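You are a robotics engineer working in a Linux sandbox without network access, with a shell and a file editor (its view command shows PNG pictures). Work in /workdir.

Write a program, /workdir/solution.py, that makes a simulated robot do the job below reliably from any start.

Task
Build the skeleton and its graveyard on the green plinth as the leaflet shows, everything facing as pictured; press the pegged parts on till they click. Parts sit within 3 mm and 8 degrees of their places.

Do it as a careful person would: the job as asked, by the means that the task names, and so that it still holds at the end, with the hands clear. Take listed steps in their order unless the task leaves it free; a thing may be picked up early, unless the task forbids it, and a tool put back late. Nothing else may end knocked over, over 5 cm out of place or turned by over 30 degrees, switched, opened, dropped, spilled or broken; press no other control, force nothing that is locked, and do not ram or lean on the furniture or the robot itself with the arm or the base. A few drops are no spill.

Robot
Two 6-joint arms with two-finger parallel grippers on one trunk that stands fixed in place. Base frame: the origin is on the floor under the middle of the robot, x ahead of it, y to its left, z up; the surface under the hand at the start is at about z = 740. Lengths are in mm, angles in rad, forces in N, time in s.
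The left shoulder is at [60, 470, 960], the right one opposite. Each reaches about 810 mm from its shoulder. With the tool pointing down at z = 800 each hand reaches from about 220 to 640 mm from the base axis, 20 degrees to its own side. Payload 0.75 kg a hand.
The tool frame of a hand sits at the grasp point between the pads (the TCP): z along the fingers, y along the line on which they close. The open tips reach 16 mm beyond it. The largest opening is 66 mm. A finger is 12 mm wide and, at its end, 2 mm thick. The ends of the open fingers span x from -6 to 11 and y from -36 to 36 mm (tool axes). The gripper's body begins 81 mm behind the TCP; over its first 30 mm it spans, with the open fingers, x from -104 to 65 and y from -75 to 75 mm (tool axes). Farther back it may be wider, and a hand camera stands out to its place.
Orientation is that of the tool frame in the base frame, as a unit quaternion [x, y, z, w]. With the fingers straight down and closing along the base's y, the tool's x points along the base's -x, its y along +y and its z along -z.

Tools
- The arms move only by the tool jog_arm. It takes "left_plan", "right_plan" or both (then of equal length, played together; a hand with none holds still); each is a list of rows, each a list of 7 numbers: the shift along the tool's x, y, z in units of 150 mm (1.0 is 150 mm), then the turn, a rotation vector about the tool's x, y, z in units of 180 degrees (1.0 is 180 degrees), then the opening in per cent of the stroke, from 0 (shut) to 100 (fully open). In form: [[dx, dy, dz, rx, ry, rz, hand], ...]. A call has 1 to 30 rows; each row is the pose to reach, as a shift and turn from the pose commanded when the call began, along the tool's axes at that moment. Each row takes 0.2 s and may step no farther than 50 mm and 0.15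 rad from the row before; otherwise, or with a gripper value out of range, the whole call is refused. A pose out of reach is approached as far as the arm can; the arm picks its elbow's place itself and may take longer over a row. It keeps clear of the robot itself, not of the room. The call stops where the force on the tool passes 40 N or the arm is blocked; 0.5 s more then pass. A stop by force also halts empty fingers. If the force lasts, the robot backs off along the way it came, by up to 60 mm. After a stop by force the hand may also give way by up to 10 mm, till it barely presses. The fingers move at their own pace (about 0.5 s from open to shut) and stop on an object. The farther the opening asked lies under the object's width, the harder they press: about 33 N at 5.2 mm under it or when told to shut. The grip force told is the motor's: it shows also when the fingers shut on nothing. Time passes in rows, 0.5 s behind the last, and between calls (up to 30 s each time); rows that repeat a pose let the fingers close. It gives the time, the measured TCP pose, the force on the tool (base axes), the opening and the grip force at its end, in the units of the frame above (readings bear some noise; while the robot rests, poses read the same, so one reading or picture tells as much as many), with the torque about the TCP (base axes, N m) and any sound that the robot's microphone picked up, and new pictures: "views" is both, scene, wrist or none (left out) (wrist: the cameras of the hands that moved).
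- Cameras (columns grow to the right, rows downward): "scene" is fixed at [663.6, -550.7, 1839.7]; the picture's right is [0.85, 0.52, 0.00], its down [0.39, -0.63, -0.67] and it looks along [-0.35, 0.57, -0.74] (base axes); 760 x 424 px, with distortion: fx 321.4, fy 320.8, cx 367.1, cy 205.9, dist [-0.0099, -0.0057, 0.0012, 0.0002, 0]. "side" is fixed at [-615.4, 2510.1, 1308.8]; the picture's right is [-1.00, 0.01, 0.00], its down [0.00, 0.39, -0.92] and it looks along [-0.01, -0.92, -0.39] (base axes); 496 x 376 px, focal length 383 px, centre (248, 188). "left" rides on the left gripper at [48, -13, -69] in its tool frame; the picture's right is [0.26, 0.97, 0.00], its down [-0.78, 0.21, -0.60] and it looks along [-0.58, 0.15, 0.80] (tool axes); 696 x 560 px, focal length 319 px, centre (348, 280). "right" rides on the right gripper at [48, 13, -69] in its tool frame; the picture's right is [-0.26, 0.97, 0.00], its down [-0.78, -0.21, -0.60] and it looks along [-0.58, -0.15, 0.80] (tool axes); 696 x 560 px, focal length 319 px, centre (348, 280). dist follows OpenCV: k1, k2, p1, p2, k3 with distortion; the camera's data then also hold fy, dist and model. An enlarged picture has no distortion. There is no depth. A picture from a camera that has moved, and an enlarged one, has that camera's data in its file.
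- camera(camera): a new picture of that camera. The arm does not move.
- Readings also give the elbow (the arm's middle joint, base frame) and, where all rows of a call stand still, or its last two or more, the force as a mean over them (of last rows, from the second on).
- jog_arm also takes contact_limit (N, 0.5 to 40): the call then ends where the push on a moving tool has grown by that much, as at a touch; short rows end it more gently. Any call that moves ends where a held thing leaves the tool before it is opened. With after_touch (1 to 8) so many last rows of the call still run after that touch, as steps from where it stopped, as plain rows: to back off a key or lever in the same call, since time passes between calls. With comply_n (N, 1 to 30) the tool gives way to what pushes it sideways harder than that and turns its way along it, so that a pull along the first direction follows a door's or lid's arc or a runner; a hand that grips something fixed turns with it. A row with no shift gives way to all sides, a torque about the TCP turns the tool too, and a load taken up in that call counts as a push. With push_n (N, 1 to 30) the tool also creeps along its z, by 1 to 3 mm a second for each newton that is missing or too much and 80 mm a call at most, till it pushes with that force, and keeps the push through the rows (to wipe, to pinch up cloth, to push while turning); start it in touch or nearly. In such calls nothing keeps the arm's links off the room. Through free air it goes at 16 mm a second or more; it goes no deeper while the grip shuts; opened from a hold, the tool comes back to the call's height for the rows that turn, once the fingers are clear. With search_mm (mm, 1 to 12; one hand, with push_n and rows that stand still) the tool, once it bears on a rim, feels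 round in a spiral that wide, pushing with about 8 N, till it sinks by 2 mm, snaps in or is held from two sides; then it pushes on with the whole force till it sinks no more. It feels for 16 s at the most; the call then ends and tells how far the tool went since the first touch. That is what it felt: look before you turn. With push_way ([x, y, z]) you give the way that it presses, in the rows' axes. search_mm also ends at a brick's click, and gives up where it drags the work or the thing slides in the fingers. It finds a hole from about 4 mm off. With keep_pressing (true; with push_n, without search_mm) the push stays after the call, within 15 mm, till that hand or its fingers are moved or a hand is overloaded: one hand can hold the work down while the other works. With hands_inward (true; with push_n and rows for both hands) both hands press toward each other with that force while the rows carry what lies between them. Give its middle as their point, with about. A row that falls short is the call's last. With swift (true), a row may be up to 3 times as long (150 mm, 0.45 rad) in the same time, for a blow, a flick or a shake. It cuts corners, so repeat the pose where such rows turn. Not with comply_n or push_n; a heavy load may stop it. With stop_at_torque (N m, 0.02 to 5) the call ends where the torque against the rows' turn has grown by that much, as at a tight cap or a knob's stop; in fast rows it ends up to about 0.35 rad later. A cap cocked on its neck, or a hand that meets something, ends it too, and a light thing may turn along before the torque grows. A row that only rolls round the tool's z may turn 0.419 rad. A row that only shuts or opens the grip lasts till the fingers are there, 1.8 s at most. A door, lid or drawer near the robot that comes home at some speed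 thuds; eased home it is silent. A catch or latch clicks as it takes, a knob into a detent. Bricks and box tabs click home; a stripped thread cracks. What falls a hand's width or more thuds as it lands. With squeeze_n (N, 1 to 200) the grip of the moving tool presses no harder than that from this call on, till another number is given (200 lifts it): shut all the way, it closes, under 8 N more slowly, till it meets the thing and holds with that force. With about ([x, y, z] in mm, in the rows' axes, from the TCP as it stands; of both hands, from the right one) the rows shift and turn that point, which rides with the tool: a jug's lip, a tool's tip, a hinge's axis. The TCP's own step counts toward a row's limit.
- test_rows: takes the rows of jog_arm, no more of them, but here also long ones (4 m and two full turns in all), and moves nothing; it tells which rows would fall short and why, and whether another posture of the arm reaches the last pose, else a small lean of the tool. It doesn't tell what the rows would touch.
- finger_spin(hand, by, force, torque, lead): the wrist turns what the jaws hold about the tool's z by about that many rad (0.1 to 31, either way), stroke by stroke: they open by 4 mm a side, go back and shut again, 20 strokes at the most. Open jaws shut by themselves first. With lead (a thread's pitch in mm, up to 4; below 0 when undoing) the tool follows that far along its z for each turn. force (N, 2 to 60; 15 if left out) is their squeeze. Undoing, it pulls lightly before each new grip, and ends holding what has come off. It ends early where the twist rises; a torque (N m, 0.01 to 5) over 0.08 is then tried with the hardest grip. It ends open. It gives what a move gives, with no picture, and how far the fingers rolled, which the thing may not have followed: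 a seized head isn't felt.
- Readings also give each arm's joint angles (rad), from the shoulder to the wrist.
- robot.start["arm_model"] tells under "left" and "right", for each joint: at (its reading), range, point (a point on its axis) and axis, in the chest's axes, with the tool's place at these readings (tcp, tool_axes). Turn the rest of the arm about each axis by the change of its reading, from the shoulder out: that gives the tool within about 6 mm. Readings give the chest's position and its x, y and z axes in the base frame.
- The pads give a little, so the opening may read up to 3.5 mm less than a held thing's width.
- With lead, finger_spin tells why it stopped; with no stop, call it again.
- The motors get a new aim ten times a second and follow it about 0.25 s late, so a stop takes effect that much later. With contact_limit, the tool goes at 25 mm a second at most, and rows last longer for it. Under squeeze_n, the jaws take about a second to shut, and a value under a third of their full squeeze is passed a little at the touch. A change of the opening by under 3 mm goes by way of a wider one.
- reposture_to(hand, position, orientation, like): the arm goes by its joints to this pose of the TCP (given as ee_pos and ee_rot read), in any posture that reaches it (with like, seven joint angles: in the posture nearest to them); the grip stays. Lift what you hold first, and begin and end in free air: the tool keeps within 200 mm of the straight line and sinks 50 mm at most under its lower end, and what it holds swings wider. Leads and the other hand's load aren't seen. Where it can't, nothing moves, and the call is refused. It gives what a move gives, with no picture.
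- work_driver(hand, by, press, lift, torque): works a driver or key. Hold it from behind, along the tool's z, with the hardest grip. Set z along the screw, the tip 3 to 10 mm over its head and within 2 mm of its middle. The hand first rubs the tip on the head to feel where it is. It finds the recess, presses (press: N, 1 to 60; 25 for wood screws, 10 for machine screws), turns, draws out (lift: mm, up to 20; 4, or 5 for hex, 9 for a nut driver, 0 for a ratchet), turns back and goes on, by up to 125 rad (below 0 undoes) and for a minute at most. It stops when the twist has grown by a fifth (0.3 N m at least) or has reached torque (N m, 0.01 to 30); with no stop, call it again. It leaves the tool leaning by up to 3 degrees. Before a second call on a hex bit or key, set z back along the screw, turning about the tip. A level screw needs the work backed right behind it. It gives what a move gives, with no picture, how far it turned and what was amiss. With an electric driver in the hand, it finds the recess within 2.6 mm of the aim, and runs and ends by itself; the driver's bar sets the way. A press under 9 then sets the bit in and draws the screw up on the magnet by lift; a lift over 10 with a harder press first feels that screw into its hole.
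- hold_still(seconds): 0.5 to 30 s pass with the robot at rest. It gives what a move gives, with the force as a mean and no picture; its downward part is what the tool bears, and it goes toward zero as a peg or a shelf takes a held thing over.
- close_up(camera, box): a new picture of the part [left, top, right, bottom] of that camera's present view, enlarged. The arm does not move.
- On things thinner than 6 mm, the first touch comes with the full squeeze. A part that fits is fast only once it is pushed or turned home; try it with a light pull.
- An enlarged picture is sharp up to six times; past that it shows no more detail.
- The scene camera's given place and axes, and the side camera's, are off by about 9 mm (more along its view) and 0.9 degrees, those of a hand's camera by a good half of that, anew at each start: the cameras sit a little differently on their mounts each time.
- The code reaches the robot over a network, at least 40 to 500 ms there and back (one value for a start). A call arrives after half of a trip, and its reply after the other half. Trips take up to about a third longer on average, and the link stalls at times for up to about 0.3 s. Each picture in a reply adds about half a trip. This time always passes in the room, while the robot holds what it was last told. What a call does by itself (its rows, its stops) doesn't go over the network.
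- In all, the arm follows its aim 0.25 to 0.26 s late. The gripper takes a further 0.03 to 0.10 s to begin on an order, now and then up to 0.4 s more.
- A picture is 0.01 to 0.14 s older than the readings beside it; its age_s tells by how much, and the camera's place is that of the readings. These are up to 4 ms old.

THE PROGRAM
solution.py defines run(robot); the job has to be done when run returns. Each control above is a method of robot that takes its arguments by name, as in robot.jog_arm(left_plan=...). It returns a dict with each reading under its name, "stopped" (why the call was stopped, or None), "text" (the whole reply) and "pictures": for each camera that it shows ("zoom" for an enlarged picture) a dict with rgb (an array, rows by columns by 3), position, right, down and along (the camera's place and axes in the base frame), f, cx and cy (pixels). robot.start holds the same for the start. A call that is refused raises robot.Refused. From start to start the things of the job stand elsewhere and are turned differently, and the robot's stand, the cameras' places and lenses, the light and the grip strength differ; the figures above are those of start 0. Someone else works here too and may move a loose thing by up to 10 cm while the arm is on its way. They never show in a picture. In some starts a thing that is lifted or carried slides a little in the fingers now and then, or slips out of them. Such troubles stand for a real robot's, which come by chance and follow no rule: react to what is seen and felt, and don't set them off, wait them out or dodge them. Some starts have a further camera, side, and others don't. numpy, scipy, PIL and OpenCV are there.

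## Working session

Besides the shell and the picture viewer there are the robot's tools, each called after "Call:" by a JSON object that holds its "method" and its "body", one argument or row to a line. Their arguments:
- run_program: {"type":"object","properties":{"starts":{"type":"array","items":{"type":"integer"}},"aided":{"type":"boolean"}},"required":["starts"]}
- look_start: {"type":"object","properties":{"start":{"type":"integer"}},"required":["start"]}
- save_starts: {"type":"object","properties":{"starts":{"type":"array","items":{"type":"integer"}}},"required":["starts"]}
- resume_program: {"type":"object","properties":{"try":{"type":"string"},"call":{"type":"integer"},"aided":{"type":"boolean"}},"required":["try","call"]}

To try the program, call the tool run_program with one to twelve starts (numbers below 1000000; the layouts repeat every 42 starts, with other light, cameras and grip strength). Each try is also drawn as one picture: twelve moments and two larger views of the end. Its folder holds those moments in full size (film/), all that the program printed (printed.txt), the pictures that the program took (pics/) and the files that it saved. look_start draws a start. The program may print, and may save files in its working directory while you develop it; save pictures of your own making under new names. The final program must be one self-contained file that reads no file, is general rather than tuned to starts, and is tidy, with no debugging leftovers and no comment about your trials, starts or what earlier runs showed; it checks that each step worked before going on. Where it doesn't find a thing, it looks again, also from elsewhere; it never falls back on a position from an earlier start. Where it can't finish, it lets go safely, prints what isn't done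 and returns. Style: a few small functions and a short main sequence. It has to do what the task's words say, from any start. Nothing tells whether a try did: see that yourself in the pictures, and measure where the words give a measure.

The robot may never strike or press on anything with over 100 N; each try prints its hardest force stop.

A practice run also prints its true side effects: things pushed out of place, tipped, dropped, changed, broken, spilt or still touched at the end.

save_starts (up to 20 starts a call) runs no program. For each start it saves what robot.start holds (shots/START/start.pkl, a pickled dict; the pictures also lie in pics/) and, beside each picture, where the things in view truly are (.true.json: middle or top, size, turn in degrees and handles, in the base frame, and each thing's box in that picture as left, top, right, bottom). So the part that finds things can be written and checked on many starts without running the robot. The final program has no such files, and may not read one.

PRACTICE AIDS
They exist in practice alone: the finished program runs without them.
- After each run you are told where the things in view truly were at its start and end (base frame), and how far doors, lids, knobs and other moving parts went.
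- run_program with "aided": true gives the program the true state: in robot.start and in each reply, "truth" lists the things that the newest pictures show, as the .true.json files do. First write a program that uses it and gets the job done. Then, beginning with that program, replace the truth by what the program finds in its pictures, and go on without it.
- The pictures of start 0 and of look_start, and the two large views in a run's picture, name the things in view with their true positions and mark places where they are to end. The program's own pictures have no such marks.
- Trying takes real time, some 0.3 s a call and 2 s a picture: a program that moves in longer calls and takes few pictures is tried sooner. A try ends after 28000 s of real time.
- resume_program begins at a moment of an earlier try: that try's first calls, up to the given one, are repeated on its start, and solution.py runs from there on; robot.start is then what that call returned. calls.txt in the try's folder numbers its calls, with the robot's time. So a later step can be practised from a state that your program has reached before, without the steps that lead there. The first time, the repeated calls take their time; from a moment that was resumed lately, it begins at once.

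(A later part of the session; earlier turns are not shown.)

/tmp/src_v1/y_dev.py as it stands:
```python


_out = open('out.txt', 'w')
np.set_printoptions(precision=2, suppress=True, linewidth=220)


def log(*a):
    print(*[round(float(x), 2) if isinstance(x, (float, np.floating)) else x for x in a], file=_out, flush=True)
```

```bash
cd /workdir; cat src/e_survey.py src/f_plan.py src/g_find.py
```

```text
# ---------------------------------------------------------------- learning the arms' errors

FREE = (15, 15, 15, 0.1, 0.1, 0.1)


def measure_mount(arm, picture):
    """Finds how the camera sits on the hand from the outline of the fingers."""
    blades = Shape(finger_solids(arm.width)[:2], step=1)
    blades.sharp[:] = False
    blades.sides[blades.points[:, 2] < -24] = 0
    view = View(picture, arm.nominal)
    fit = search(view, blades, [np.eye(4)], 10, (4, 4, 4, 0.008, 0.008, 0.008), axes=(X, Y, Z), keep=8, blur=7)[0]
    noise = inv(fit.information + np.eye(6) * 1e-6) + np.diag([0.1] * 3 + [0.001] * 3) ** 2 if fit.score > 0.6 else None
    log('mount', arm.side, fit.score, twist(fit.T))
    return noise is not None and arm.calibration.update(lambda x: twist(arm.calibration.mount(arm.side, x) @ fit.T), noise)


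def learn_from_plinth(arm, view, fit):
    seen, cal = inv(view.camera) @ fit.T, arm.calibration
    lever = np.eye(6)
    lever[:3, 3:] = np.cross(np.eye(3), inv(seen)[:3, 3])
    noise = inv(fit.information + np.eye(6) * 1e-6) + lever @ np.diag([0.6] * 3 + [0.002] * 3) ** 2 @ lever.T
    ok = cal.update(lambda x: twist(inv(cal.camera(arm.side, view.q, arm.nominal, x) @ seen) @ cal.plinth(x)), noise)
    view.camera = cal.camera(arm.side, view.q, arm.nominal)
    fit.T = view.camera @ seen
    return ok


def tool_looking_at(arm, target, distance, way, roll, row=-0.45):
    """A tool pose whose camera sees the target above the fingers, along that way."""
    ray = unit(apply(arm.nominal, [0, row, 1]) - arm.nominal[:3, 3])
    swing = lambda a, b: pose(turn=unit(np.cross(a, b) + 1e-9) * np.arccos(np.clip(a @ b, -1, 1)))
    R = swing(-Z, way) @ pose(turn=Z * roll) @ DOWN @ swing(ray, Z)
    return pose(target - R[:3, :3] @ (ray * distance + arm.nominal[:3, 3])) @ R


def slanted(azimuth, slope):
    return np.array([np.cos(azimuth) * np.sin(slope), np.sin(azimuth) * np.sin(slope), -np.cos(slope)])


def aloft(T, floor):
    """Whether all of the hand is above the floor, before the leaflet and off the robot's deck."""
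    x, y, z = apply(T, hand_points(OPEN)).T
    return z.min() > floor and (x - 0.55 * (z - TABLE)).max() < 555 and T[0, 3] > 215 and x.min() > 120


def viewpoints(arm, target, distances, slopes, floor):
    """All tried tool poses within reach that look at the target and stay above the floor."""
    away = np.arctan2(*(target - SHOULDER[arm.side])[1::-1])
    poses = [tool_looking_at(arm, target, d, slanted(away + a, s), away + r) for d in distances for s in rad(slopes)
             for a in rad(np.arange(0, 360, 30)) for r in rad(np.arange(-120, 121, 40))]
    return [T for T in poses if slack(arm.side, T) > 0.15 and aloft(T, floor)]


def frame(view, points, margin=12.0):
    """A box of the picture that holds the points."""
    pixels, size = view.pixel(points), np.array(view.free.shape[::-1])
    half = min(1, max(1 / 6, ((np.ptp(pixels, axis=0) + 2 * margin) / size).max())) * size / 2
    middle = np.clip((pixels.min(0) + pixels.max(0)) / 2, half, size - half)
    return np.r_[middle - half, middle + half]


def close_look(arm, points, margin=12.0):
    return arm.look(frame(arm.sight, points, margin))


def gauge(arm, guesses, radius, view):
    """Learns from the plinth as it shows in the view; tells whether it was found."""
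    guesses = [pose(s * (T[:3, 3] - view.camera[:3, 3])) @ T for T in guesses for s in (0, -0.06, 0.06, -0.12, 0.12)]
    fit = search(view, PLINTH, guesses, radius, FREE, keep=12, blur=6)[0]
    if fit.score > 0.6 and not arm.calibration.P[40:].any():
        arm.calibration.expect_plinth(fit.T)
    ok = fit.score > 0.6 and learn_from_plinth(arm, view, fit)
    log('gauge', arm.side, fit.score, ok, getattr(arm.calibration, 'surprise', 0), twist(fit.T) * D)
    return ok


def calibrate(arm, around):
    """Learns the arm's errors from looking at the plinth in postures that differ as much as they can."""
    cal, been, good = arm.calibration, [], 0
    poses = viewpoints(arm, np.r_[around, TABLE + 20], (250, 330, 430), (10, 25, 40, 55), 870)
    postures = np.array([joints(arm.side, T) for T in poses])
    while good < 7 and len(been) < 16:
        if good:
            merit = norm((postures[:, None] - been) * [3, 2, 1.5, 1.5, 1.5, 0.5], axis=2).min(1)
        else:
            merit = np.array([T[2, 3] / 100 - 4 * T[2, 2] for T in poses]) - abs(postures[:, 5])
        arm.travel(poses.pop(merit.argmax()))
        been, postures = been + [arm.q], np.delete(postures, merit.argmax(), axis=0)
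        if good:
            guesses = [cal.plinth() @ pose(turn=Z * a) for a in rad([-4, 0, 4])]
            good += gauge(arm, guesses, 30, close_look(arm, apply(cal.plinth(), PLINTH.corners), 30))
        else:
            view = arm.look()
            good += gauge(arm, Part('plinth').turned(flat(*(green_patch(view)[1] or around), TABLE)), 45, view)
    if good < 5:
        raise Trouble(f'the {arm.side} camera does not make out the plinth')


# ---------------------------------------------------------------- choosing arm, grasp and place

ACROSS, ALONG, ROUND = (0, 180), (90, 270), range(0, 360, 15)
GRIPS = dict(  # the pinched point, the ways to close (0: along y), the width there, and a cost
    plinth=[((0, 19, 40), ACROSS, 46, 0)],
    fence=[((0, 0, 24), ACROSS, 6, 0)],
    cross=[((0, 0, 45), ACROSS, 8, 0)],
    gravestone=[((0, 0, 38), ACROSS, 8, 0)],
    candle=[((0, 0, 24), ROUND, 12, 0)],
    pumpkin=[((0, 0, 14), range(0, 360, 45), 33, 0)],
    raven=[((-1, 0, 17), ACROSS, 15, 0)],
    pelvis=[((0, 0, 13), ACROSS, 18, 0), ((0, 0, 17), ALONG, 52, 2)],
    leg=[((1, 0, 10.3), ACROSS, 8, 0)],
    arm=[((1, 0, 10.3), ACROSS, 8, 0)],
    backbone=[((0, 0, 22), ROUND, 20, 0)],
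    ribcage=[((0, 0, 29), ACROSS, 33, 0), ((0, 0, 52), ACROSS + ALONG, 8, 4)],
    skull=[((0, 0, 42), ALONG, 39, 0), ((0, 0, 42), ACROSS, 49, 1)],
    hat=[((0, 0, 18), ROUND, 26, 0)])
DECK = Thing(Shape([box(400, 1400, -100, 100)], step=500), flat(-32, 0, TABLE))
NEIGHBOURS = Shape([box(600, 600, 0, 85)], step=500)  # room kept for what stands beside the mat
LEAFLETS = Shape([np.r_[rim(500, width, -100, (195 + back, 0)), rim(225, width, 400, (332 + back, 0))]  # and for what leans behind it
                  for width, back in ((640, 8), (2000, 46))], step=500)


class Grasp:
    """A pose of the tool in a part's frame."""

    def __init__(self, point, azimuth, tilt, width, cost):
        self.T = flat(*point, rad(azimuth)) @ DOWN @ pose(turn=Y * rad(tilt)) @ pose(-PAD)
        self.width, self.opening, self.cost = width, min(OPEN, width + 13), cost + abs(tilt) / 8
        self.tilt = tilt  # DEV


def grasps(part):
    return [Grasp(point, azimuth, tilt, width, cost) for point, azimuths, width, cost in GRIPS[part.name]
            for azimuth in azimuths for tilt in range(-45, 46, 5)]


def strain(arm, T):
    """A cost that grows toward the limits of the arm's reach."""
    left = slack(arm.side, T)
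    return np.inf if left < 0.07 else 12 * max(0, 0.3 - left)


def room(points, things):
    """How far the points stay from the things and the table."""
    return min(points[:, 2].min() - TABLE, gap(points, things, 12))


class Table:
    """The things on the table, and the two arms that work there."""

    def __init__(self, robot):
        self.calibration, self.mat, self.leaflets, self.neighbours = Calibration(), None, [], []
        self.arms, self.things, self.ferried, self.tried = [Arm(robot, side, self) for side in SHOULDER], [], [], []

    def lay_out(self, mat):
        low, high = self.mat = mat
        self.leaflets = [Thing(LEAFLETS, flat(high[0], (low[1] + high[1]) / 2, TABLE))]
        self.neighbours = [Thing(NEIGHBOURS, flat(low[0] + 300, y, TABLE)) for y in (low[1] - 355, high[1] + 360)]

    def named(self, name):
        return [thing for thing in self.things if thing.name == name]

    def others(self, *parts):
        return [thing for thing in self.things if thing not in parts]

    def borne_by(self, part):
        """The part and all that sits on it."""
        return [thing for thing in self.things if part in thing.stack]

    def crowding(self, arm, T, opening, things):
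        """A cost that grows as the hand, on its way to T, comes near to anything."""
        points, body = hand_points(opening), apply(T, BODY_POINTS)
        fingers = np.concatenate([apply(T @ pose(-Z * back), points[:-len(body)]) for back in (0, 20, 45)])
        least = min(room(fingers, things), room(body, things) - 5,
                    gap(apply(forward(arm.side, arm.aim(T) + SAG), points) + Z * 22, [DECK]) - 12)
        risk = (5 - gap(body, self.neighbours + self.leaflets, 5)) / 3 + (5 - gap(fingers, self.leaflets, 5)) / 6
        return np.inf if least < 1 else max(0, 7 - least) ** 2 / 8 + risk

    def plan(self, part, goals, limit=np.inf):
        """The cheapest arm, grasp and goal for taking the part to one of the goals (pose, cost); None if there is none."""
        self.park(*self.arms)
        things, queue, numbers, refused = self.others(*self.borne_by(part)), [], count(), 0
        for arm, grasp in product(self.arms, grasps(part)):
            heappush(queue, (grasp.cost + strain(arm, part.T @ grasp.T), next(numbers), 0, arm, grasp, None))
        while queue and queue[0][0] < limit and refused < 25:
            cost, _, stage, arm, grasp, goal = heappop(queue)
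            if stage == 0:
                cost += self.crowding(arm, part.T @ grasp.T, grasp.opening, things)
                later = [(cost + more + strain(arm, T @ grasp.T), T) for T, more in goals if cost + more < limit]
            elif stage == 1:
                later = [(cost + self.crowding(arm, goal @ grasp.T, min(OPEN, grasp.width + 8), things), goal)]
            elif arm.way(part.T @ grasp.T, margin=5) and arm.way(goal @ grasp.T, margin=5):
                log('  plan', part.name, arm.side, 'cost', cost, 'tilt', grasp.tilt, 'w', grasp.width, 'from', part.T[:2, 3], 'goal', twist(goal)[[0, 1, 5]])
                return arm, grasp, goal
            else:
                later, refused = [], refused + 1
            for cost, goal in later:
                heappush(queue, (cost, next(numbers), stage + 1, arm, grasp, goal))

    def spots(self, part, reserved=()):
        """Goals on free places of the mat, with a cost for being cramped, hard to reach or far away."""
        low, high = self.mat
        radius = norm(part.shape.corners[:, :2], axis=1).max()
        places = np.mgrid[low[0] + radius:high[0] - radius:12, low[1] + radius:high[1] - radius:12].reshape(2, -1).T
        free = np.min([thing.shape.distance(apply(inv(thing.T), np.c_[places, np.full(len(places), TABLE + z)]))
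                       for thing in [*self.others(part), *reserved] for z in (8, 30)], axis=0) - radius
        reach = cdist(places, [shoulder[:2] for shoulder in SHOULDER.values()]).min(1)
        cost = ((40 - free).clip(0) + (reach - 560).clip(0) + (275 - places[:, 0]).clip(0)) / 8
        cost, goals = np.where(free < 10, np.inf, cost + norm(places - part.T[:2, 3], axis=1) / 100), []
        while len(goals) < 100 and cost.min() < np.inf:
            best = places[cost.argmin()]
            goals += [(flat(*best, TABLE, yaw), cost.min()) for yaw in rad(np.arange(0, 360, 45))]
            cost[norm(places - best, axis=1) < 40] = np.inf
        return goals

    def free_goal(self, arm, reserved=()):
        """The best free place for what the arm holds."""
        def cost(spot):
            T = spot[0] @ inv(arm.held.place)
            return spot[1] + strain(arm, T) + self.crowding(arm, T, arm.grasp.opening, self.others(arm.held))
        return min(self.spots(arm.held, reserved), key=cost)[0]

    def park(self, *arms):
        """Takes the hands aside, first one that has a free way."""
        away = [arm for arm in arms if norm(arm.tool[:3, 3] - arm.home[:3, 3]) > 50]
        for arm in sorted(away, key=lambda arm: len(away) > 1 and not arm.way(arm.home)):
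            arm.travel(arm.home)


# ---------------------------------------------------------------- finding things

STANDING = (4, 4, 2, 0.015, 0.015, 0.1)
BLACK = ('fence', 'raven', 'hat')


def channels(view):
    return np.moveaxis(cv2.GaussianBlur(view.image, (0, 0), 1.5), 2, 0)


def green_patch(view):
    """The area and the middle of the largest green patch on the table that could be the plinth."""
    r, g, b = channels(view)
    labels = cv2.connectedComponents(np.uint8((g > 1.02 * r) & (g > 1.12 * b) & (g > 0.3) & (view.free > 0)))[1]
    patches = [(0, None)]
    for k in np.argsort(-np.bincount(labels.ravel())[1:])[:4] + 1:
        hull = cv2.convexHull(view.ground(np.argwhere(labels == k)[::5, ::-1], TABLE + 13)[:, :2].astype('f'))
        (x, y), sides, _ = cv2.minAreaRect(hull)
        if max(sides) < 260 and min(sides) > 70 and x < 680:
            patches.append((cv2.contourArea(hull), (x, y)))
    return max(patches, key=lambda patch: patch[0])


def blue_mat(views):
    """The least and the greatest x and y of the mat."""
    points = []
    for view in views:
        r, g, b = channels(view)
        blue = cv2.morphologyEx(np.uint8((b > 1.08 * r) & (g > 1.05 * r) & (b > 0.3) & (view.free > 0)), cv2.MORPH_OPEN, np.ones((7, 7)))
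        ground = view.ground(np.argwhere(blue)[::7, ::-1], TABLE)
        points.append(ground[norm(ground - view.camera[:3, 3], axis=1) < 600, :2])
    cells, hits = np.unique(np.concatenate(points) // 5, axis=0, return_counts=True)
    if (hits > 2).sum() < 1000:
        raise Trouble('the mat is not to be seen')
    return np.percentile(cells[hits > 2] * 5 + 2.5, [0.5, 99.5], axis=0)


def lookouts(arm, roll=0.0):
    """Tool poses from which the arm's camera sees its half of the table."""
    poses = []
    for x, y in ((250, 370), (250, 100), (470, 100), (470, 370)):
        target = np.array([x, y * arm.outward, TABLE])
        away = np.arctan2(*(target - SHOULDER[arm.side])[1::-1])
        tries = (tool_looking_at(arm, target, 400, slanted(away, slope), roll, -0.5) for slope in rad([0, 10, 20, 30]))
        poses += [T for T in tries if slack(arm.side, T) > 0.15][:1]
    return poses


def tour(table, near, roll=0.0):
    """Takes the hands from lookout to lookout, the nearest first, and gives each arm with its view."""
    stops = [(arm, T) for arm in table.arms for T in lookouts(arm, roll)]
    for arm, T in stops if near is None else sorted(stops, key=lambda stop: norm(stop[1][:2, 3] - near)):
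        table.park(arm.other)
        arm.travel(T)
        yield arm, arm.look()


def sights(table, view):
    """Places on and near the mat where something shows that is not known, the most striking first."""
    dx, dy = (cv2.Sobel(view.image, -1, i, 1 - i, scale=1 / 8) for i in (1, 0))
    free = cv2.erode(view.free, np.ones((5, 5))) * ~view.covered(table.things, 4)
    weight = free / ((dx * dx + dy * dy).sum(2) + 0.03 ** 2)
    xx, xy, yy = (cv2.GaussianBlur(weight * products.sum(2), (0, 0), 9) for products in (dx * dx, dx * dy, dy * dy))
    corners = (xx + yy) / 2 - np.hypot((xx - yy) / 2, xy)
    peaks = np.argwhere((corners == cv2.dilate(corners, np.ones((21, 21)))) & (corners > 0.07))
    places = view.ground(peaks[np.argsort(-corners[tuple(peaks.T)]), ::-1], TABLE + 18)
    inside = ((places[:, :2] > table.mat[0] - [50, 130]) & (places[:, :2] < table.mat[1] + [50, 130])).all(1)
    return places[inside & (unit(view.camera[:3, 3] - places)[:, 2] > 0.8)]


def has_colour(view, part, T):
    """Whether the colour that shows where the part is taken to be could be its own."""
    pixels = view.image[view.covered([Thing(part.shape, T)]) & (view.free > 0)]
    r, g, b = np.median(pixels, axis=0) if len(pixels) else (0, 0, 1)
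    if part.name in BLACK:
        return r < 0.72 and b < 1.15 * r
    return r > 0.6 and b < 1.08 * r and (r > 1.2 * g and r > 1.6 * b) == (part.name == 'pumpkin')


def recognise(table, view, part, T, radius, by_colour=True):
    """The best fit of the part, turned any way, near T."""
    others = table.others(part)
    fits = search(view, part.shape, part.turned(T), radius, STANDING, others, keep=6, blur=5)
    fits = [fit for fit in fits if not by_colour or has_colour(view, part, fit.T)] or [Fit(T)]
    if fits[0].score > 0.4 and part.name not in ALIKE:
        fits = [refine(view, part.shape, fits[0].T @ pose(turn=Z * a), STANDING, others, (4, 3, 3)) for a in rad(np.arange(0, 360, 45))]
    return max(fits, key=lambda fit: fit.evidence)


def find_loose(table, parts, near=None):
    """Finds parts that stand about, from enlarged pictures of whatever is not known."""
    best = {part: Fit(None) for part in parts}
    table.things = table.others(*parts)
    for roll, enough in ((0, 0.58), (0.8, 0.5), (-0.8, 0.45)):
        seen = []
        for arm, view in tour(table, near, roll):
            for place in sights(table, view):
                if gap(place[None], [part for part in parts if part in table.things]) > 15 and all(norm(place - p) > 18 for p in seen):
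                    seen.append(place)
                    zoom = close_look(arm, place + box(120, 120, 0, 0), 0)
                    fits = {part: recognise(table, zoom, part, flat(*place[:2], TABLE), 32) for part in best}
                    part = max(fits, key=lambda part: fits[part].evidence)
                    log('  sight', place[:2], *[f'{p.name[:3]} {f.score:.2f}/{f.evidence:.0f}' for p, f in fits.items() if f.length])
                    best[part] = max(best[part], fits[part], key=lambda fit: fit.evidence)
                for part in [part for part in best if best[part].score > enough]:
                    part.put(best.pop(part).T)
                    table.things.append(part)
                    log('found', part.name, twist(part.T) * D)
                if not best:
                    return
    raise Trouble('not found: ' + ', '.join(part.name for part in best))


def find_large(table, base, views):
    """Finds the plinth, the tray or the rack, with all that sits on it, in the first view that shows it well."""
    base.put(np.eye(4))
    shape, best = joined(table.borne_by(base), base.T), Fit(None)
    for view in views:
        middle = view.ground(view.centre - [0, 0.4 * view.f], TABLE)[0]
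        fit = search(view, shape, base.turned(pose(middle)), 200, (6, 6, 4, 0.02, 0.02, 0.1), keep=6, blur=4)[0]
        best = max(best, fit, key=lambda fit: (fit.score > 0.55, fit.evidence))
        if best.score > 0.66 and best.length > 6 * shape.radius:
            break
    log('found', base.name, best.score, best.length / shape.radius, twist(best.T) * D if best.score else '')
    if best.score < 0.55:
        raise Trouble(f'not found: {base.name}')
    base.put(level(best.T))


def survey(table):
    """Learns the arms' errors and where all the parts are."""
    for arm in table.arms:
        if not measure_mount(arm, arm.robot.start['pictures'][arm.side]):
            table.park(arm)
            measure_mount(arm, arm.robot.camera(camera=arm.side)['pictures'][arm.side])
    looks = list(tour(table, None))
    around = max((green_patch(view) for _, view in looks), key=lambda patch: patch[0])[1]
    if not around:
        raise Trouble('not found: plinth')
    for arm in table.arms[::-1]:
        table.park(arm.other)
        calibrate(arm, around)
    for arm, view in looks:
        view.camera = arm.calibration.camera(arm.side, view.q, arm.nominal)
    views = [view for _, view in looks]
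    table.lay_out(blue_mat(views))
    table.things = [Part('plinth', table.calibration.plinth())]
    arm.robot.note('cal', x=arm.calibration.x, P=arm.calibration.P)  # DEV
    for name, members in PACKED.items():
        holder = Part(name)
        table.things += [holder] + [Part(member, place, holder) for member, place in members]
        find_large(table, holder, chain(views, (view for _, view in tour(table, None, 0.8))))
    find_loose(table, [Part(name) for name in PEGGED])
```

```bash
cd /workdir; cat src/h_hands.py src/i_main.py src/y_dev.py
```

```text
# ---------------------------------------------------------------- taking and setting down

def lowered(view, T, drop):
    """T moved along the line of sight, where a picture tells least, so that it sinks by about so much."""
    ray = 0.025 * (T[:3, 3] - view.camera[:3, 3])
    return pose(-drop * ray * ray[2] / (1 + ray[2] ** 2)) @ T


def locate(table, arm, thing, radius):
    """Measures where a thing that stands on the table is, with all that it bears; tells how far it has moved."""
    borne, was = table.borne_by(thing), level(thing.T)
    view = close_look(arm, np.concatenate([part.corners for part in borne]), 10 + 2 * radius)
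    if thing.name in PEGGED:
        fit = recognise(table, view, thing, was, radius, by_colour=False)
    else:
        guesses = [was @ pose(turn=Z * a) for a in rad([-5, 0, 5])]
        fit = search(view, joined(borne, thing.T), guesses, radius, STANDING, table.others(*borne), keep=6, blur=5)[0]
    log('  locate', thing.name, fit.score, fit.length / thing.shape.radius, twist(inv(was) @ fit.T) * D)
    arm.robot.note('fit', name=thing.name, T=fit.T)  # DEV
    if fit.score < 0.45 or fit.length < 2 * thing.shape.radius:
        raise Lost(thing)
    thing.put(level(lowered(view, fit.T, fit.T[2, 3] - TABLE)))
    return twist(inv(was) @ thing.T)


def sighted(table, arm, part, T, radius):
    """The part's pose as the hand's camera sees it, near T."""
    things = [Thing(other.shape, T @ inv(part.T) @ other.T) for other in table.others(part)]
    view = close_look(arm, apply(T, part.shape.corners), 10 + 2 * radius)
    fit = search(view, part.shape, [T], radius, STANDING, things, keep=3, blur=5)[0]
    log('  sighted', part.name, fit.score, twist(inv(T) @ fit.T) * D)
    arm.robot.note('fit', name=part.name, T=fit.T)  # DEV
    if fit.score < 0.33:
        raise Lost(part)
    return lowered(view, fit.T, fit.T[2, 3] - part.T[2, 3])


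def pinched(H, grasp):
    """The part's pose H in the hand, once the pads have centred and squared it."""
    off = twist(pose(-PAD) @ H @ grasp.T @ pose(PAD)) * [1, 0, 1, 0, 1, 0]
    return nudged(pose(PAD), off) @ pose(-PAD) @ inv(grasp.T)


def take(table, arm, part, grasp):
    """Grips the part and lifts it a little."""
    arm.opening, arm.grasp = grasp.opening, grasp
    arm.travel(part.T @ grasp.T @ pose(-Z * (110 if part.name == 'plinth' else 65)))
    moved = locate(table, arm, part.stack[-1], 25)
    if norm(moved[:2]) > 18 or abs(moved[5]) > rad(12):
        raise Trouble(f'the {part.name} stands otherwise than was thought')
    T = sighted(table, arm, part, part.T, 4)
    arm.move(T @ grasp.T @ pose(-Z * 24), 2)
    T = sighted(table, arm, part, T, 4)
    arm.move(T @ grasp.T, 1, pace=10)
    H = pinched(inv(arm.tool) @ T, grasp)
    arm.grip(0)
    log('  width', arm.width, grasp.width, twist(H @ grasp.T)[:3])
    if abs(arm.width - grasp.width + 1.5) > 3.5:
        raise Lost(part)
    arm.held = part
    part.put(H, arm)
    arm.move(raised(arm.tool, 8 if part.name == 'plinth' else 18), pace=4, free=False)


def let_go(arm):
    arm.held = None
    arm.grip(min(OPEN, arm.grasp.width + 8))
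    arm.move(arm.tool @ pose(-Z * 45), pace=10, free=False)


def low_way(table, arm, goal):
    """Joint readings that carry the held part over the goal, as low as the things on the way allow."""
    part, start = arm.held, level(arm.held.T)
    turn, shift = twist(inv(start) @ goal)[5], goal[:3, 3] - start[:3, 3]
    for height, angle, lag in product((8, 35, 60, 85), (turn, turn - 2 * np.pi * np.sign(turn)), (1, 0.5, 2)):
        shares = eased(max(norm(shift) / 10, abs(angle) / 0.07, 1))
        poses = [pose(shift * s + Z * height) @ start @ pose(turn=Z * angle * s ** lag) @ inv(part.place) for s in [0, *shares]]
        path = arm.line(arm.tool, poses[0], 8) + [arm.aim(T) for T in poses]
        if (min(slack(arm.side, T) for T in poses) > 0.04 and abs(np.diff(path, axis=0)).max() < 0.5
                and gap(np.concatenate([apply(T, arm.points) for T in poses]), table.others(part)) > 10 and arm.allows(path)):
            log('  low way', height, angle, lag)
            return path


def set_down(table, arm, goal):
    """Stands the held part on the table at the goal."""
    part = arm.held
    path = low_way(table, arm, goal) if part.name == 'plinth' else None
    if path:
        arm.follow(path, free=False)
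    else:
        arm.travel(raised(goal, 14) @ inv(part.place))
    arm.move(raised(goal, 7) @ inv(part.place), 1.5, pace=8)
    arm.move(raised(goal, -2.5) @ inv(part.place), pace=2, free=False)
    log('  set down', twist(inv(goal) @ part.T) * D)
    part.put(level(part.T))
    let_go(arm)


def ferry(table, part, goals):
    """Takes a part that can stand to one of the goals on the table."""
    plan = table.plan(part, goals)
    if not plan:
        raise Trouble(f'no hand can move the {part.name}')
    arm, grasp, goal = plan
    take(table, arm, part, grasp)
    set_down(table, arm, goal)


# ---------------------------------------------------------------- fitting a part to its seat

def watching_pose(table, watcher, worker, seat, entry):
    """A pose from which the free arm's camera sees the seat well, from another side than the working hand's."""
    things, low, joint = table.others(worker.held), seat @ pose(Z * entry) @ inv(worker.held.place), apply(seat, Z * entry)
    blocks, busy = [*things, DECK, hand(low, worker.width + 4)], worker.body(raised(low, -entry)) + worker.body(raised(low, 35))
    marks = apply(seat, np.r_[box(16, 16, 2, entry + 2), rim(16, 16, entry + 12)])
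    own, ranked = unit(joint - (low @ worker.nominal)[:3, 3]), []
    for distance, slope, azimuth in product((210, 270, 340, 420), rad([45, 60, 72]), rad(np.arange(0, 360, 15))):
        way = slanted(azimuth, slope)
        eye = joint - way * distance
        if norm(eye - SHOULDER[watcher.side]) < 720 and way[1] * watcher.outward < 0.1 and gap(eye[None], [DECK], 40) > 39:
            hidden = np.any([t.shape.hides(apply(inv(t.T), marks), apply(inv(t.T), eye)) for t in blocks], axis=0)
            hidden = hidden.mean() + DECK.shape.hides(apply(inv(DECK.T), marks - Z * 45), apply(inv(DECK.T), eye)).mean() / 3
            tried = sum(way @ other > 0.93 for other in table.tried)
            ranked.append((distance / 200 + 4 * hidden + 3 * (own @ way) ** 2 - slope + 2 * tried, distance, way, azimuth))
    for cost, distance, way, azimuth in sorted(ranked, key=lambda item: item[0]):
        poses = [tool_looking_at(watcher, joint, distance, way, azimuth + roll) for roll in rad(np.arange(0, 360, 30))]
        for T in sorted(poses, key=lambda T: abs(joints(watcher.side, T)[[3, 5]]).sum()):
            points = apply(T, hand_points(OPEN))
            if (slack(watcher.side, T) > 0.12 and room(points - Z * 18, things) > 11 and gap(points, things) > 25
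                    and room(points, [DECK, *table.neighbours, *table.leaflets]) > 11
                    and gap(watcher.limb(T), busy, 41) > 40 and watcher.way(T, 12)):
                log('  watch', cost, distance, way, joints(watcher.side, T))
                table.tried.append(way)
                return T
    raise Trouble('no hand can watch the seat')


class Fitting:
    """A held part near its seat, as the cameras of both hands see it."""

    def __init__(self, table, arm, base, seat):
        self.table, self.arm, self.watcher, self.part = table, arm, arm.other, arm.held
        self.base, self.seat, self.entry = base, seat, ENTRY[arm.held.name]
        self.built = table.borne_by(base.stack[-1])
        self.bases, self.model, self.inside = {arm: base.T}, joined(self.built, base.T), False

    @property
    def offset(self):
        """The part's pose in the frame of its seat."""
        return inv(self.bases[self.arm] @ self.seat) @ self.part.T

    @property
    def point(self):
        return self.part.T[:3, 3]

    @property
    def height(self):
        return self.offset[2, 3]

    def within(self, height, aside):
        """Whether the part has clicked, or is so near to its seat."""
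        return self.arm.clicked or (-2.5 < self.height < height and norm(self.offset[:2, 3]) < aside)

    def tool_at(self, height):
        return self.bases[self.arm] @ self.seat @ pose(Z * height) @ inv(self.part.place)

    def miss(self, height):
        """The shift, in the base's axes, that brings the part to that height over its seat."""
        return apply(self.bases[self.arm] @ self.seat, Z * height) - self.point

    def hover(self, height):
        if norm(twist(self.offset)[3:]) > rad(1.5) or norm(self.miss(height)) > 7:
            self.arm.move(self.tool_at(height + 1), pace=3)
        for _ in range(4):
            if not -1 < self.height - height < 1.5:
                self.arm.nudge(self.point, self.miss(height), [0, 1, 4])

    def aim(self):
        """Moves sideways till the shoulder alone would lower the part into the mouth of its seat."""
        for k in range(7):
            miss, fall = self.miss(self.entry - 0.5), self.arm.levers(self.point)[:, 1]
            miss -= fall * miss[2] / fall[2]
            if norm(miss) < 0.5 + 0.08 * k:
                break
            self.arm.nudge(self.point, 0.85 * miss, [0, 4])
        log('    aimed', k, self.offset[:3, 3], norm(miss))

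    def dip(self):
        """Lowers the part by the shoulder, with a few newtons at most."""
        arm, lever = self.arm, -self.arm.levers(self.point)[2, 1]
        for force in (0, 4, 6, 8):
            command, lead = arm.command.copy(), max(force * lever / STIFFNESS[1], (self.height - self.entry + 2.5) / lever)
            command[1] = arm.q[1] + arm.bias[1] + arm.band[1] + lead
            arm.ramp(command)
            log('    dip', force, self.offset[:3, 3])
            if self.height < self.entry - 2.2 or arm.clicked:
                break

    def peck(self):
        """One try at the mouth of the seat."""
        self.hover(self.entry + 2.5)
        self.aim()
        self.measure()
        self.aim()
        self.dip()
        self.inside = self.within(self.entry - 2.2, 3)
        self.measure()

    def press(self):
        """Pushes the part home, a pegged one till it clicks."""
        arm, pegged = self.arm, self.part.name in PEGGED
        if not arm.clicked:
            arm.nudge(self.point, self.miss(0), [0, 1, 4], free=False)
        for force in (2, 4, 6, 8, 11, 14, 17):
            if arm.clicked or (not pegged and force > 2 and self.height < 0.6) or self.height < -3 or norm(self.offset[:2, 3]) > 4:
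                break
            arm.push(self.point, -Z * force)
            log('    press', force, twist(self.offset) * D, arm.force, arm.width)
        arm.push(self.point, 0 * Z)

    def work_in(self):
        """Pecks and presses till the part is home; tells whether it is."""
        for _ in range(5):
            if self.inside:
                self.press()
                self.measure()
                if self.within(1.5, 2):
                    return True
            self.peck()

    def blocks(self, eye, tool):
        """What may hide the work from that hand's camera, apart from the work itself."""
        shift = self.bases[eye] @ inv(self.base.T)
        things = [Thing(thing.shape, shift @ thing.T) for thing in self.table.others(self.part, *self.built)]
        return things + [DECK, hand(tool, self.arm.width + 3)] * (eye is self.watcher)

    def lock_on(self, eye, radius):
        """Finds the whole work roughly in a wide picture."""
        guess = self.bases.setdefault(eye, self.bases[self.arm])
        view = close_look(eye, apply(guess, self.model.corners), 10 + radius)
        fit = search(view, self.model, [guess @ pose(turn=Z * a) for a in rad([-3, 0, 3])], radius, (6, 6, 6, 0.02, 0.02, 0.05),
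                     self.blocks(eye, self.arm.tool) + [self.part], axes=view.camera[:3, :2].T, keep=6, blur=5)[0]
        log('  lock', eye.side, fit.score, fit.length, twist(inv(guess) @ fit.T) * D)
        eye.robot.note('fit', name=self.base.name, T=fit.T)  # DEV
        if fit.score < 0.45 or fit.length < 150:
            raise Lost(self.base.stack[-1])
        self.bases[eye] = fit.T

    def measure(self, radius=3):
        """Finds the seat and the held part in the pictures of both hands."""
        arm, part, base = self.arm, self.part, self.base
        loose = np.array([radius / 2] * 3 + [0.015, 0.015, 0.03])
        state = Filter(np.r_[loose, 2, 0.8, 2, 0.02, 0.06, 0.02, loose])

        def poses(x):
            own, far = nudged(self.bases[arm], x), nudged(self.bases[self.watcher], x[12:])
            held = arm.tool @ nudged(pose(PAD), x[6:]) @ pose(-PAD) @ part.place
            return own, held, far, far @ inv(own) @ held

        def find(view, j, shape, radius, things, floor):
            guess = poses(state.x)[j]
            fit = search(view, shape, [guess], radius, (3, 3, 3, 0.02, 0.02, 0.04), things, axes=view.camera[:3, :2].T, keep=3, blur=5)[0]
            if j == 3 and fit.score < 0.5:
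                swung = [poses(state.x + angle * np.eye(18)[10])[j] for angle in rad(np.arange(-30, 31, 6))]
                other = search(view, shape, swung, 12, (3, 3, 3, 0.05, 0.05, 0.05), things, axes=view.camera[:3, :2].T, keep=8, blur=5)[0]
                log('    swung', fit.score, other.score, twist(inv(guess) @ other.T) * D)
                if other.score > max(0.42, fit.score + 0.08):
                    fit, state.P[6:12, 6:12] = other, np.diag([8, 0.8, 8, 0.02, 0.3, 0.02]) ** 2
            good = fit.score > 0.33 and fit.length > 25
            good = good and state.update(lambda x: twist(inv(fit.T) @ poses(x)[j]), fit.noise(view, [floor] * 3 + [0.008] * 3))
            scores.append(f'{fit.score:.2f}' + ('' if good else '!'))  # DEV
            if shape is not self.model: arm.robot.note('fit', j=j, name=part.name if j % 2 else base.name, T=fit.T, guess=guess, back=int(j < 2 and 2 in views))  # DEV
            return good

        def around(j, shape, k):
            """All that may hide a thing from the camera that poses j and j + 1 are for."""
            now = poses(state.x)
            built = [Thing(thing.shape, now[j] @ inv(base.T) @ thing.T) for thing in self.built if k and thing.shape is not shape]
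            return blocks[j] + built + [Thing(part.shape, now[j + 1])] * (shape is not part.shape)

        views, blocks, found = {}, {}, {}
        scores = []  # DEV
        for j, eye in ((0, arm), (2, self.watcher)):
            T, held = poses(state.x)[j:j + 2]
            near = apply(T @ self.seat, box(70, 70, -25, 0))
            views[j], blocks[j] = close_look(eye, np.r_[apply(held, part.shape.corners), near], 6), self.blocks(eye, held @ inv(part.place))
            found[j] = find(views[j], j, self.model, radius, around(j, self.model, 0), 1)
            found[j] |= find(views[j], j, base.shape, 1.5, around(j, base.shape, 1), 0.2)
        for j, reach in ((2, radius + 2), (0, 2)):
            found[j + 1] = find(views[j], j + 1, part.shape, reach, around(j, part.shape, 1), 0.2)
        self.bases[arm], held, self.bases[self.watcher], _ = poses(state.x)
        part.put(inv(arm.tool) @ held, arm)
        log('  measure', twist(self.offset) * D, 'dH', state.x[6:12] * D, 'dB', state.x[:3], state.x[12:15], *scores)
        if not (found[2] and found[3] and (found[0] or found[1])):
            raise Trouble(f'the {part.name} and its seat cannot be made out')
        self.inside = self.within(self.entry - 1.4, 1.6)

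    def insert(self):
        """Brings the part over its seat and works it in, watched from one side after the other; tells whether it is in."""
        arm, watcher = self.arm, self.watcher
        arm.travel(self.tool_at(self.entry + 35))
        self.lock_on(arm, 25)
        arm.move(self.tool_at(self.entry + 18), 2, pace=10)
        arm.clicked, watcher.opening = False, OPEN
        for _ in range(3):
            try:
                watcher.travel(watching_pose(self.table, watcher, arm, self.base.T @ self.seat, self.entry))
                self.lock_on(watcher, 25)
                self.measure(6)
                if self.work_in():
                    return True
            except Trouble as trouble:
                log('  TROUBLE in insert:', trouble)
                if arm.emptied or (arm.unsure or watcher.unsure) and not self.inside:
                    raise
                if arm.clicked or arm.unsure or watcher.unsure:
                    return True
        if self.inside:
            arm.move(self.tool_at(2), pace=2, free=False)
            self.press()
        return self.inside

    def check(self, eye):
        """Whether that hand's camera finds the part, let go of, in its seat."""
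        self.lock_on(eye, 6)
        T = self.bases[eye] @ self.seat
        view = close_look(eye, np.r_[apply(T, self.part.shape.corners), apply(T, box(70, 70, -25, 0))], 6)
        things = [Thing(thing.shape, self.bases[eye] @ inv(self.base.T) @ thing.T) for thing in self.built]
        hidden = self.blocks(eye, self.arm.tool)
        base = refine(view, self.base.shape, self.bases[eye], STANDING, hidden + [Thing(self.part.shape, T)])
        fit = search(view, self.part.shape, [base.T @ self.seat], 3, (3, 3, 3, 0.02, 0.02, 0.04), hidden + things, view.camera[:3, :2].T, 3, 5)[0]
        off = twist(inv(base.T @ self.seat) @ fit.T)
        across = norm(np.cross(off[:3], unit(apply(inv(T), view.camera[:3, 3]))))
        log('  check', eye.side, base.score, fit.score, fit.length, across, off * D)
        self.arm.robot.note('placed', name=self.part.name, T=fit.T)  # DEV
        return fit.score > 0.33 and across < 2.5 and norm(off[3:5]) < rad(6)


def fit_in(table, arm, base, seat):
    """Puts the held part into its seat on the base."""
    part, plinth = arm.held, base.stack[-1]
    seats = [inv(base.T) @ T for T in part.alike(base.T @ seat)]
    fitting = Fitting(table, arm, base, min(seats, key=lambda T: norm(twist(inv(arm.goal) @ base.T @ T)[3:])))
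    if not fitting.insert():
        raise Trouble(f'the {part.name} would not go in')
    part.put(seat, base)
    plinth.put(level(fitting.bases[arm] @ inv(base.T) @ plinth.T))
    let_go(arm)
    for eye in table.arms:  # DEV
        try:  # DEV
            if not fitting.check(eye): log('  CHECK FAILED')  # DEV
        except Trouble as trouble: log('  CHECK FAILED', trouble)  # DEV


# ---------------------------------------------------------------- the job

def recover(table, trouble):
    """Gets the hands clear after a trouble, and looks for what was lost."""
    lost = trouble.args[0] if isinstance(trouble, Lost) else None
    for arm in sorted(table.arms, key=lambda arm: arm.held is not None):
        if arm.emptied:
            lost = arm.held
            lost.put(level(lost.T))
            arm.held = None
        if not arm.held and not arm.opening:
            let_go(arm)
    table.park(*table.arms)
    if lost:
        lost = lost.stack[-1]
        if lost.name in PEGGED:
            find_loose(table, [lost], lost.T[:2, 3])
        elif lost.name in ('plinth', *PACKED):
            find_large(table, lost, (view for _, view in tour(table, lost.T[:2, 3])))
        else:
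            raise SystemExit(f'dropped {lost.name}')  # DEV


def insist(table, step, *details):
    """Repeats a step till it tells that it is done."""
    trouble = None
    for _ in range(8):
        try:
            if trouble:
                recover(table, trouble)
            trouble = None
            if step(table, *details):
                return
        except (Trouble, table.arms[0].robot.Refused) as error:
            log('TROUBLE', repr(error))
            trouble = error
    raise trouble or Trouble('the tries ran out')


def bring_plinth(table):
    """Sets the plinth where both hands reach and see it well, after clearing that place."""
    plinth, = table.named('plinth')
    holders = [thing for thing in table.things if thing.name in PACKED]
    stations = [flat(max(310, table.mat[0, 0] + 65) + dx, dy, TABLE, FORWARD) for dx in (0, -20) for dy in (0, 20, -20, 40, -40)]
    station = Thing(PLINTH, max(stations, key=lambda T: gap(apply(T, PLINTH.some), holders, 20)))
    off = twist(inv(station.T) @ plinth.T)
    if norm(off[:2]) < 20 and abs(off[5]) < rad(8):
        return True
    for arm in table.arms:
        if arm.held:
            set_down(table, arm, table.free_goal(arm, [station]))
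    blockers = [thing for thing in table.things if thing.name in PEGGED and gap(thing.corners, [station]) < 15]
    if blockers:
        ferry(table, blockers[0], table.spots(blockers[0], [station]))
    else:
        ferry(table, plinth, [(station.T, 0)])


def add_part(table, part, base, seat):
    """Takes the part to its seat, by way of a handier place if need be."""
    arm = part.base
    if part.base is base:
        return True
    if arm not in table.arms:
        goals = [(T, 0) for T in part.alike(base.T @ seat)]
        plan = table.plan(part, goals, 5 if part.name in PEGGED and part not in table.ferried else np.inf)
        if not plan:
            ferry(table, part, table.spots(part))
            table.ferried.append(part)
            return False
        arm, grasp, arm.goal = plan
        take(table, arm, part, grasp)
    fit_in(table, arm, base, seat)
    return True


def build(table, todo):
    survey(table)
    insist(table, bring_plinth)
    while todo:
        name, base, seat = todo[0]
        checkpoint(table, name, todo)  # DEV
        part = next(part for part in table.named(name) if part.stack[-1].name != 'plinth')
        table.tried.clear()
        insist(table, add_part, part, table.named(base)[0], seat)
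        todo.pop(0)


_out = open('out.txt', 'w')
np.set_printoptions(precision=1, suppress=True, linewidth=220)


def log(*a):
    print(*[round(float(x), 2) if isinstance(x, (float, np.floating)) else x for x in a], file=_out, flush=True)


def said(reply):
    return ' | '.join(l for l in reply['text'].split('\n') if l and not l.startswith(('left_', 'right_', 'chest', 'clock')))[:400]

D = np.array([1, 1, 1, 57.3, 57.3, 57.3])
```

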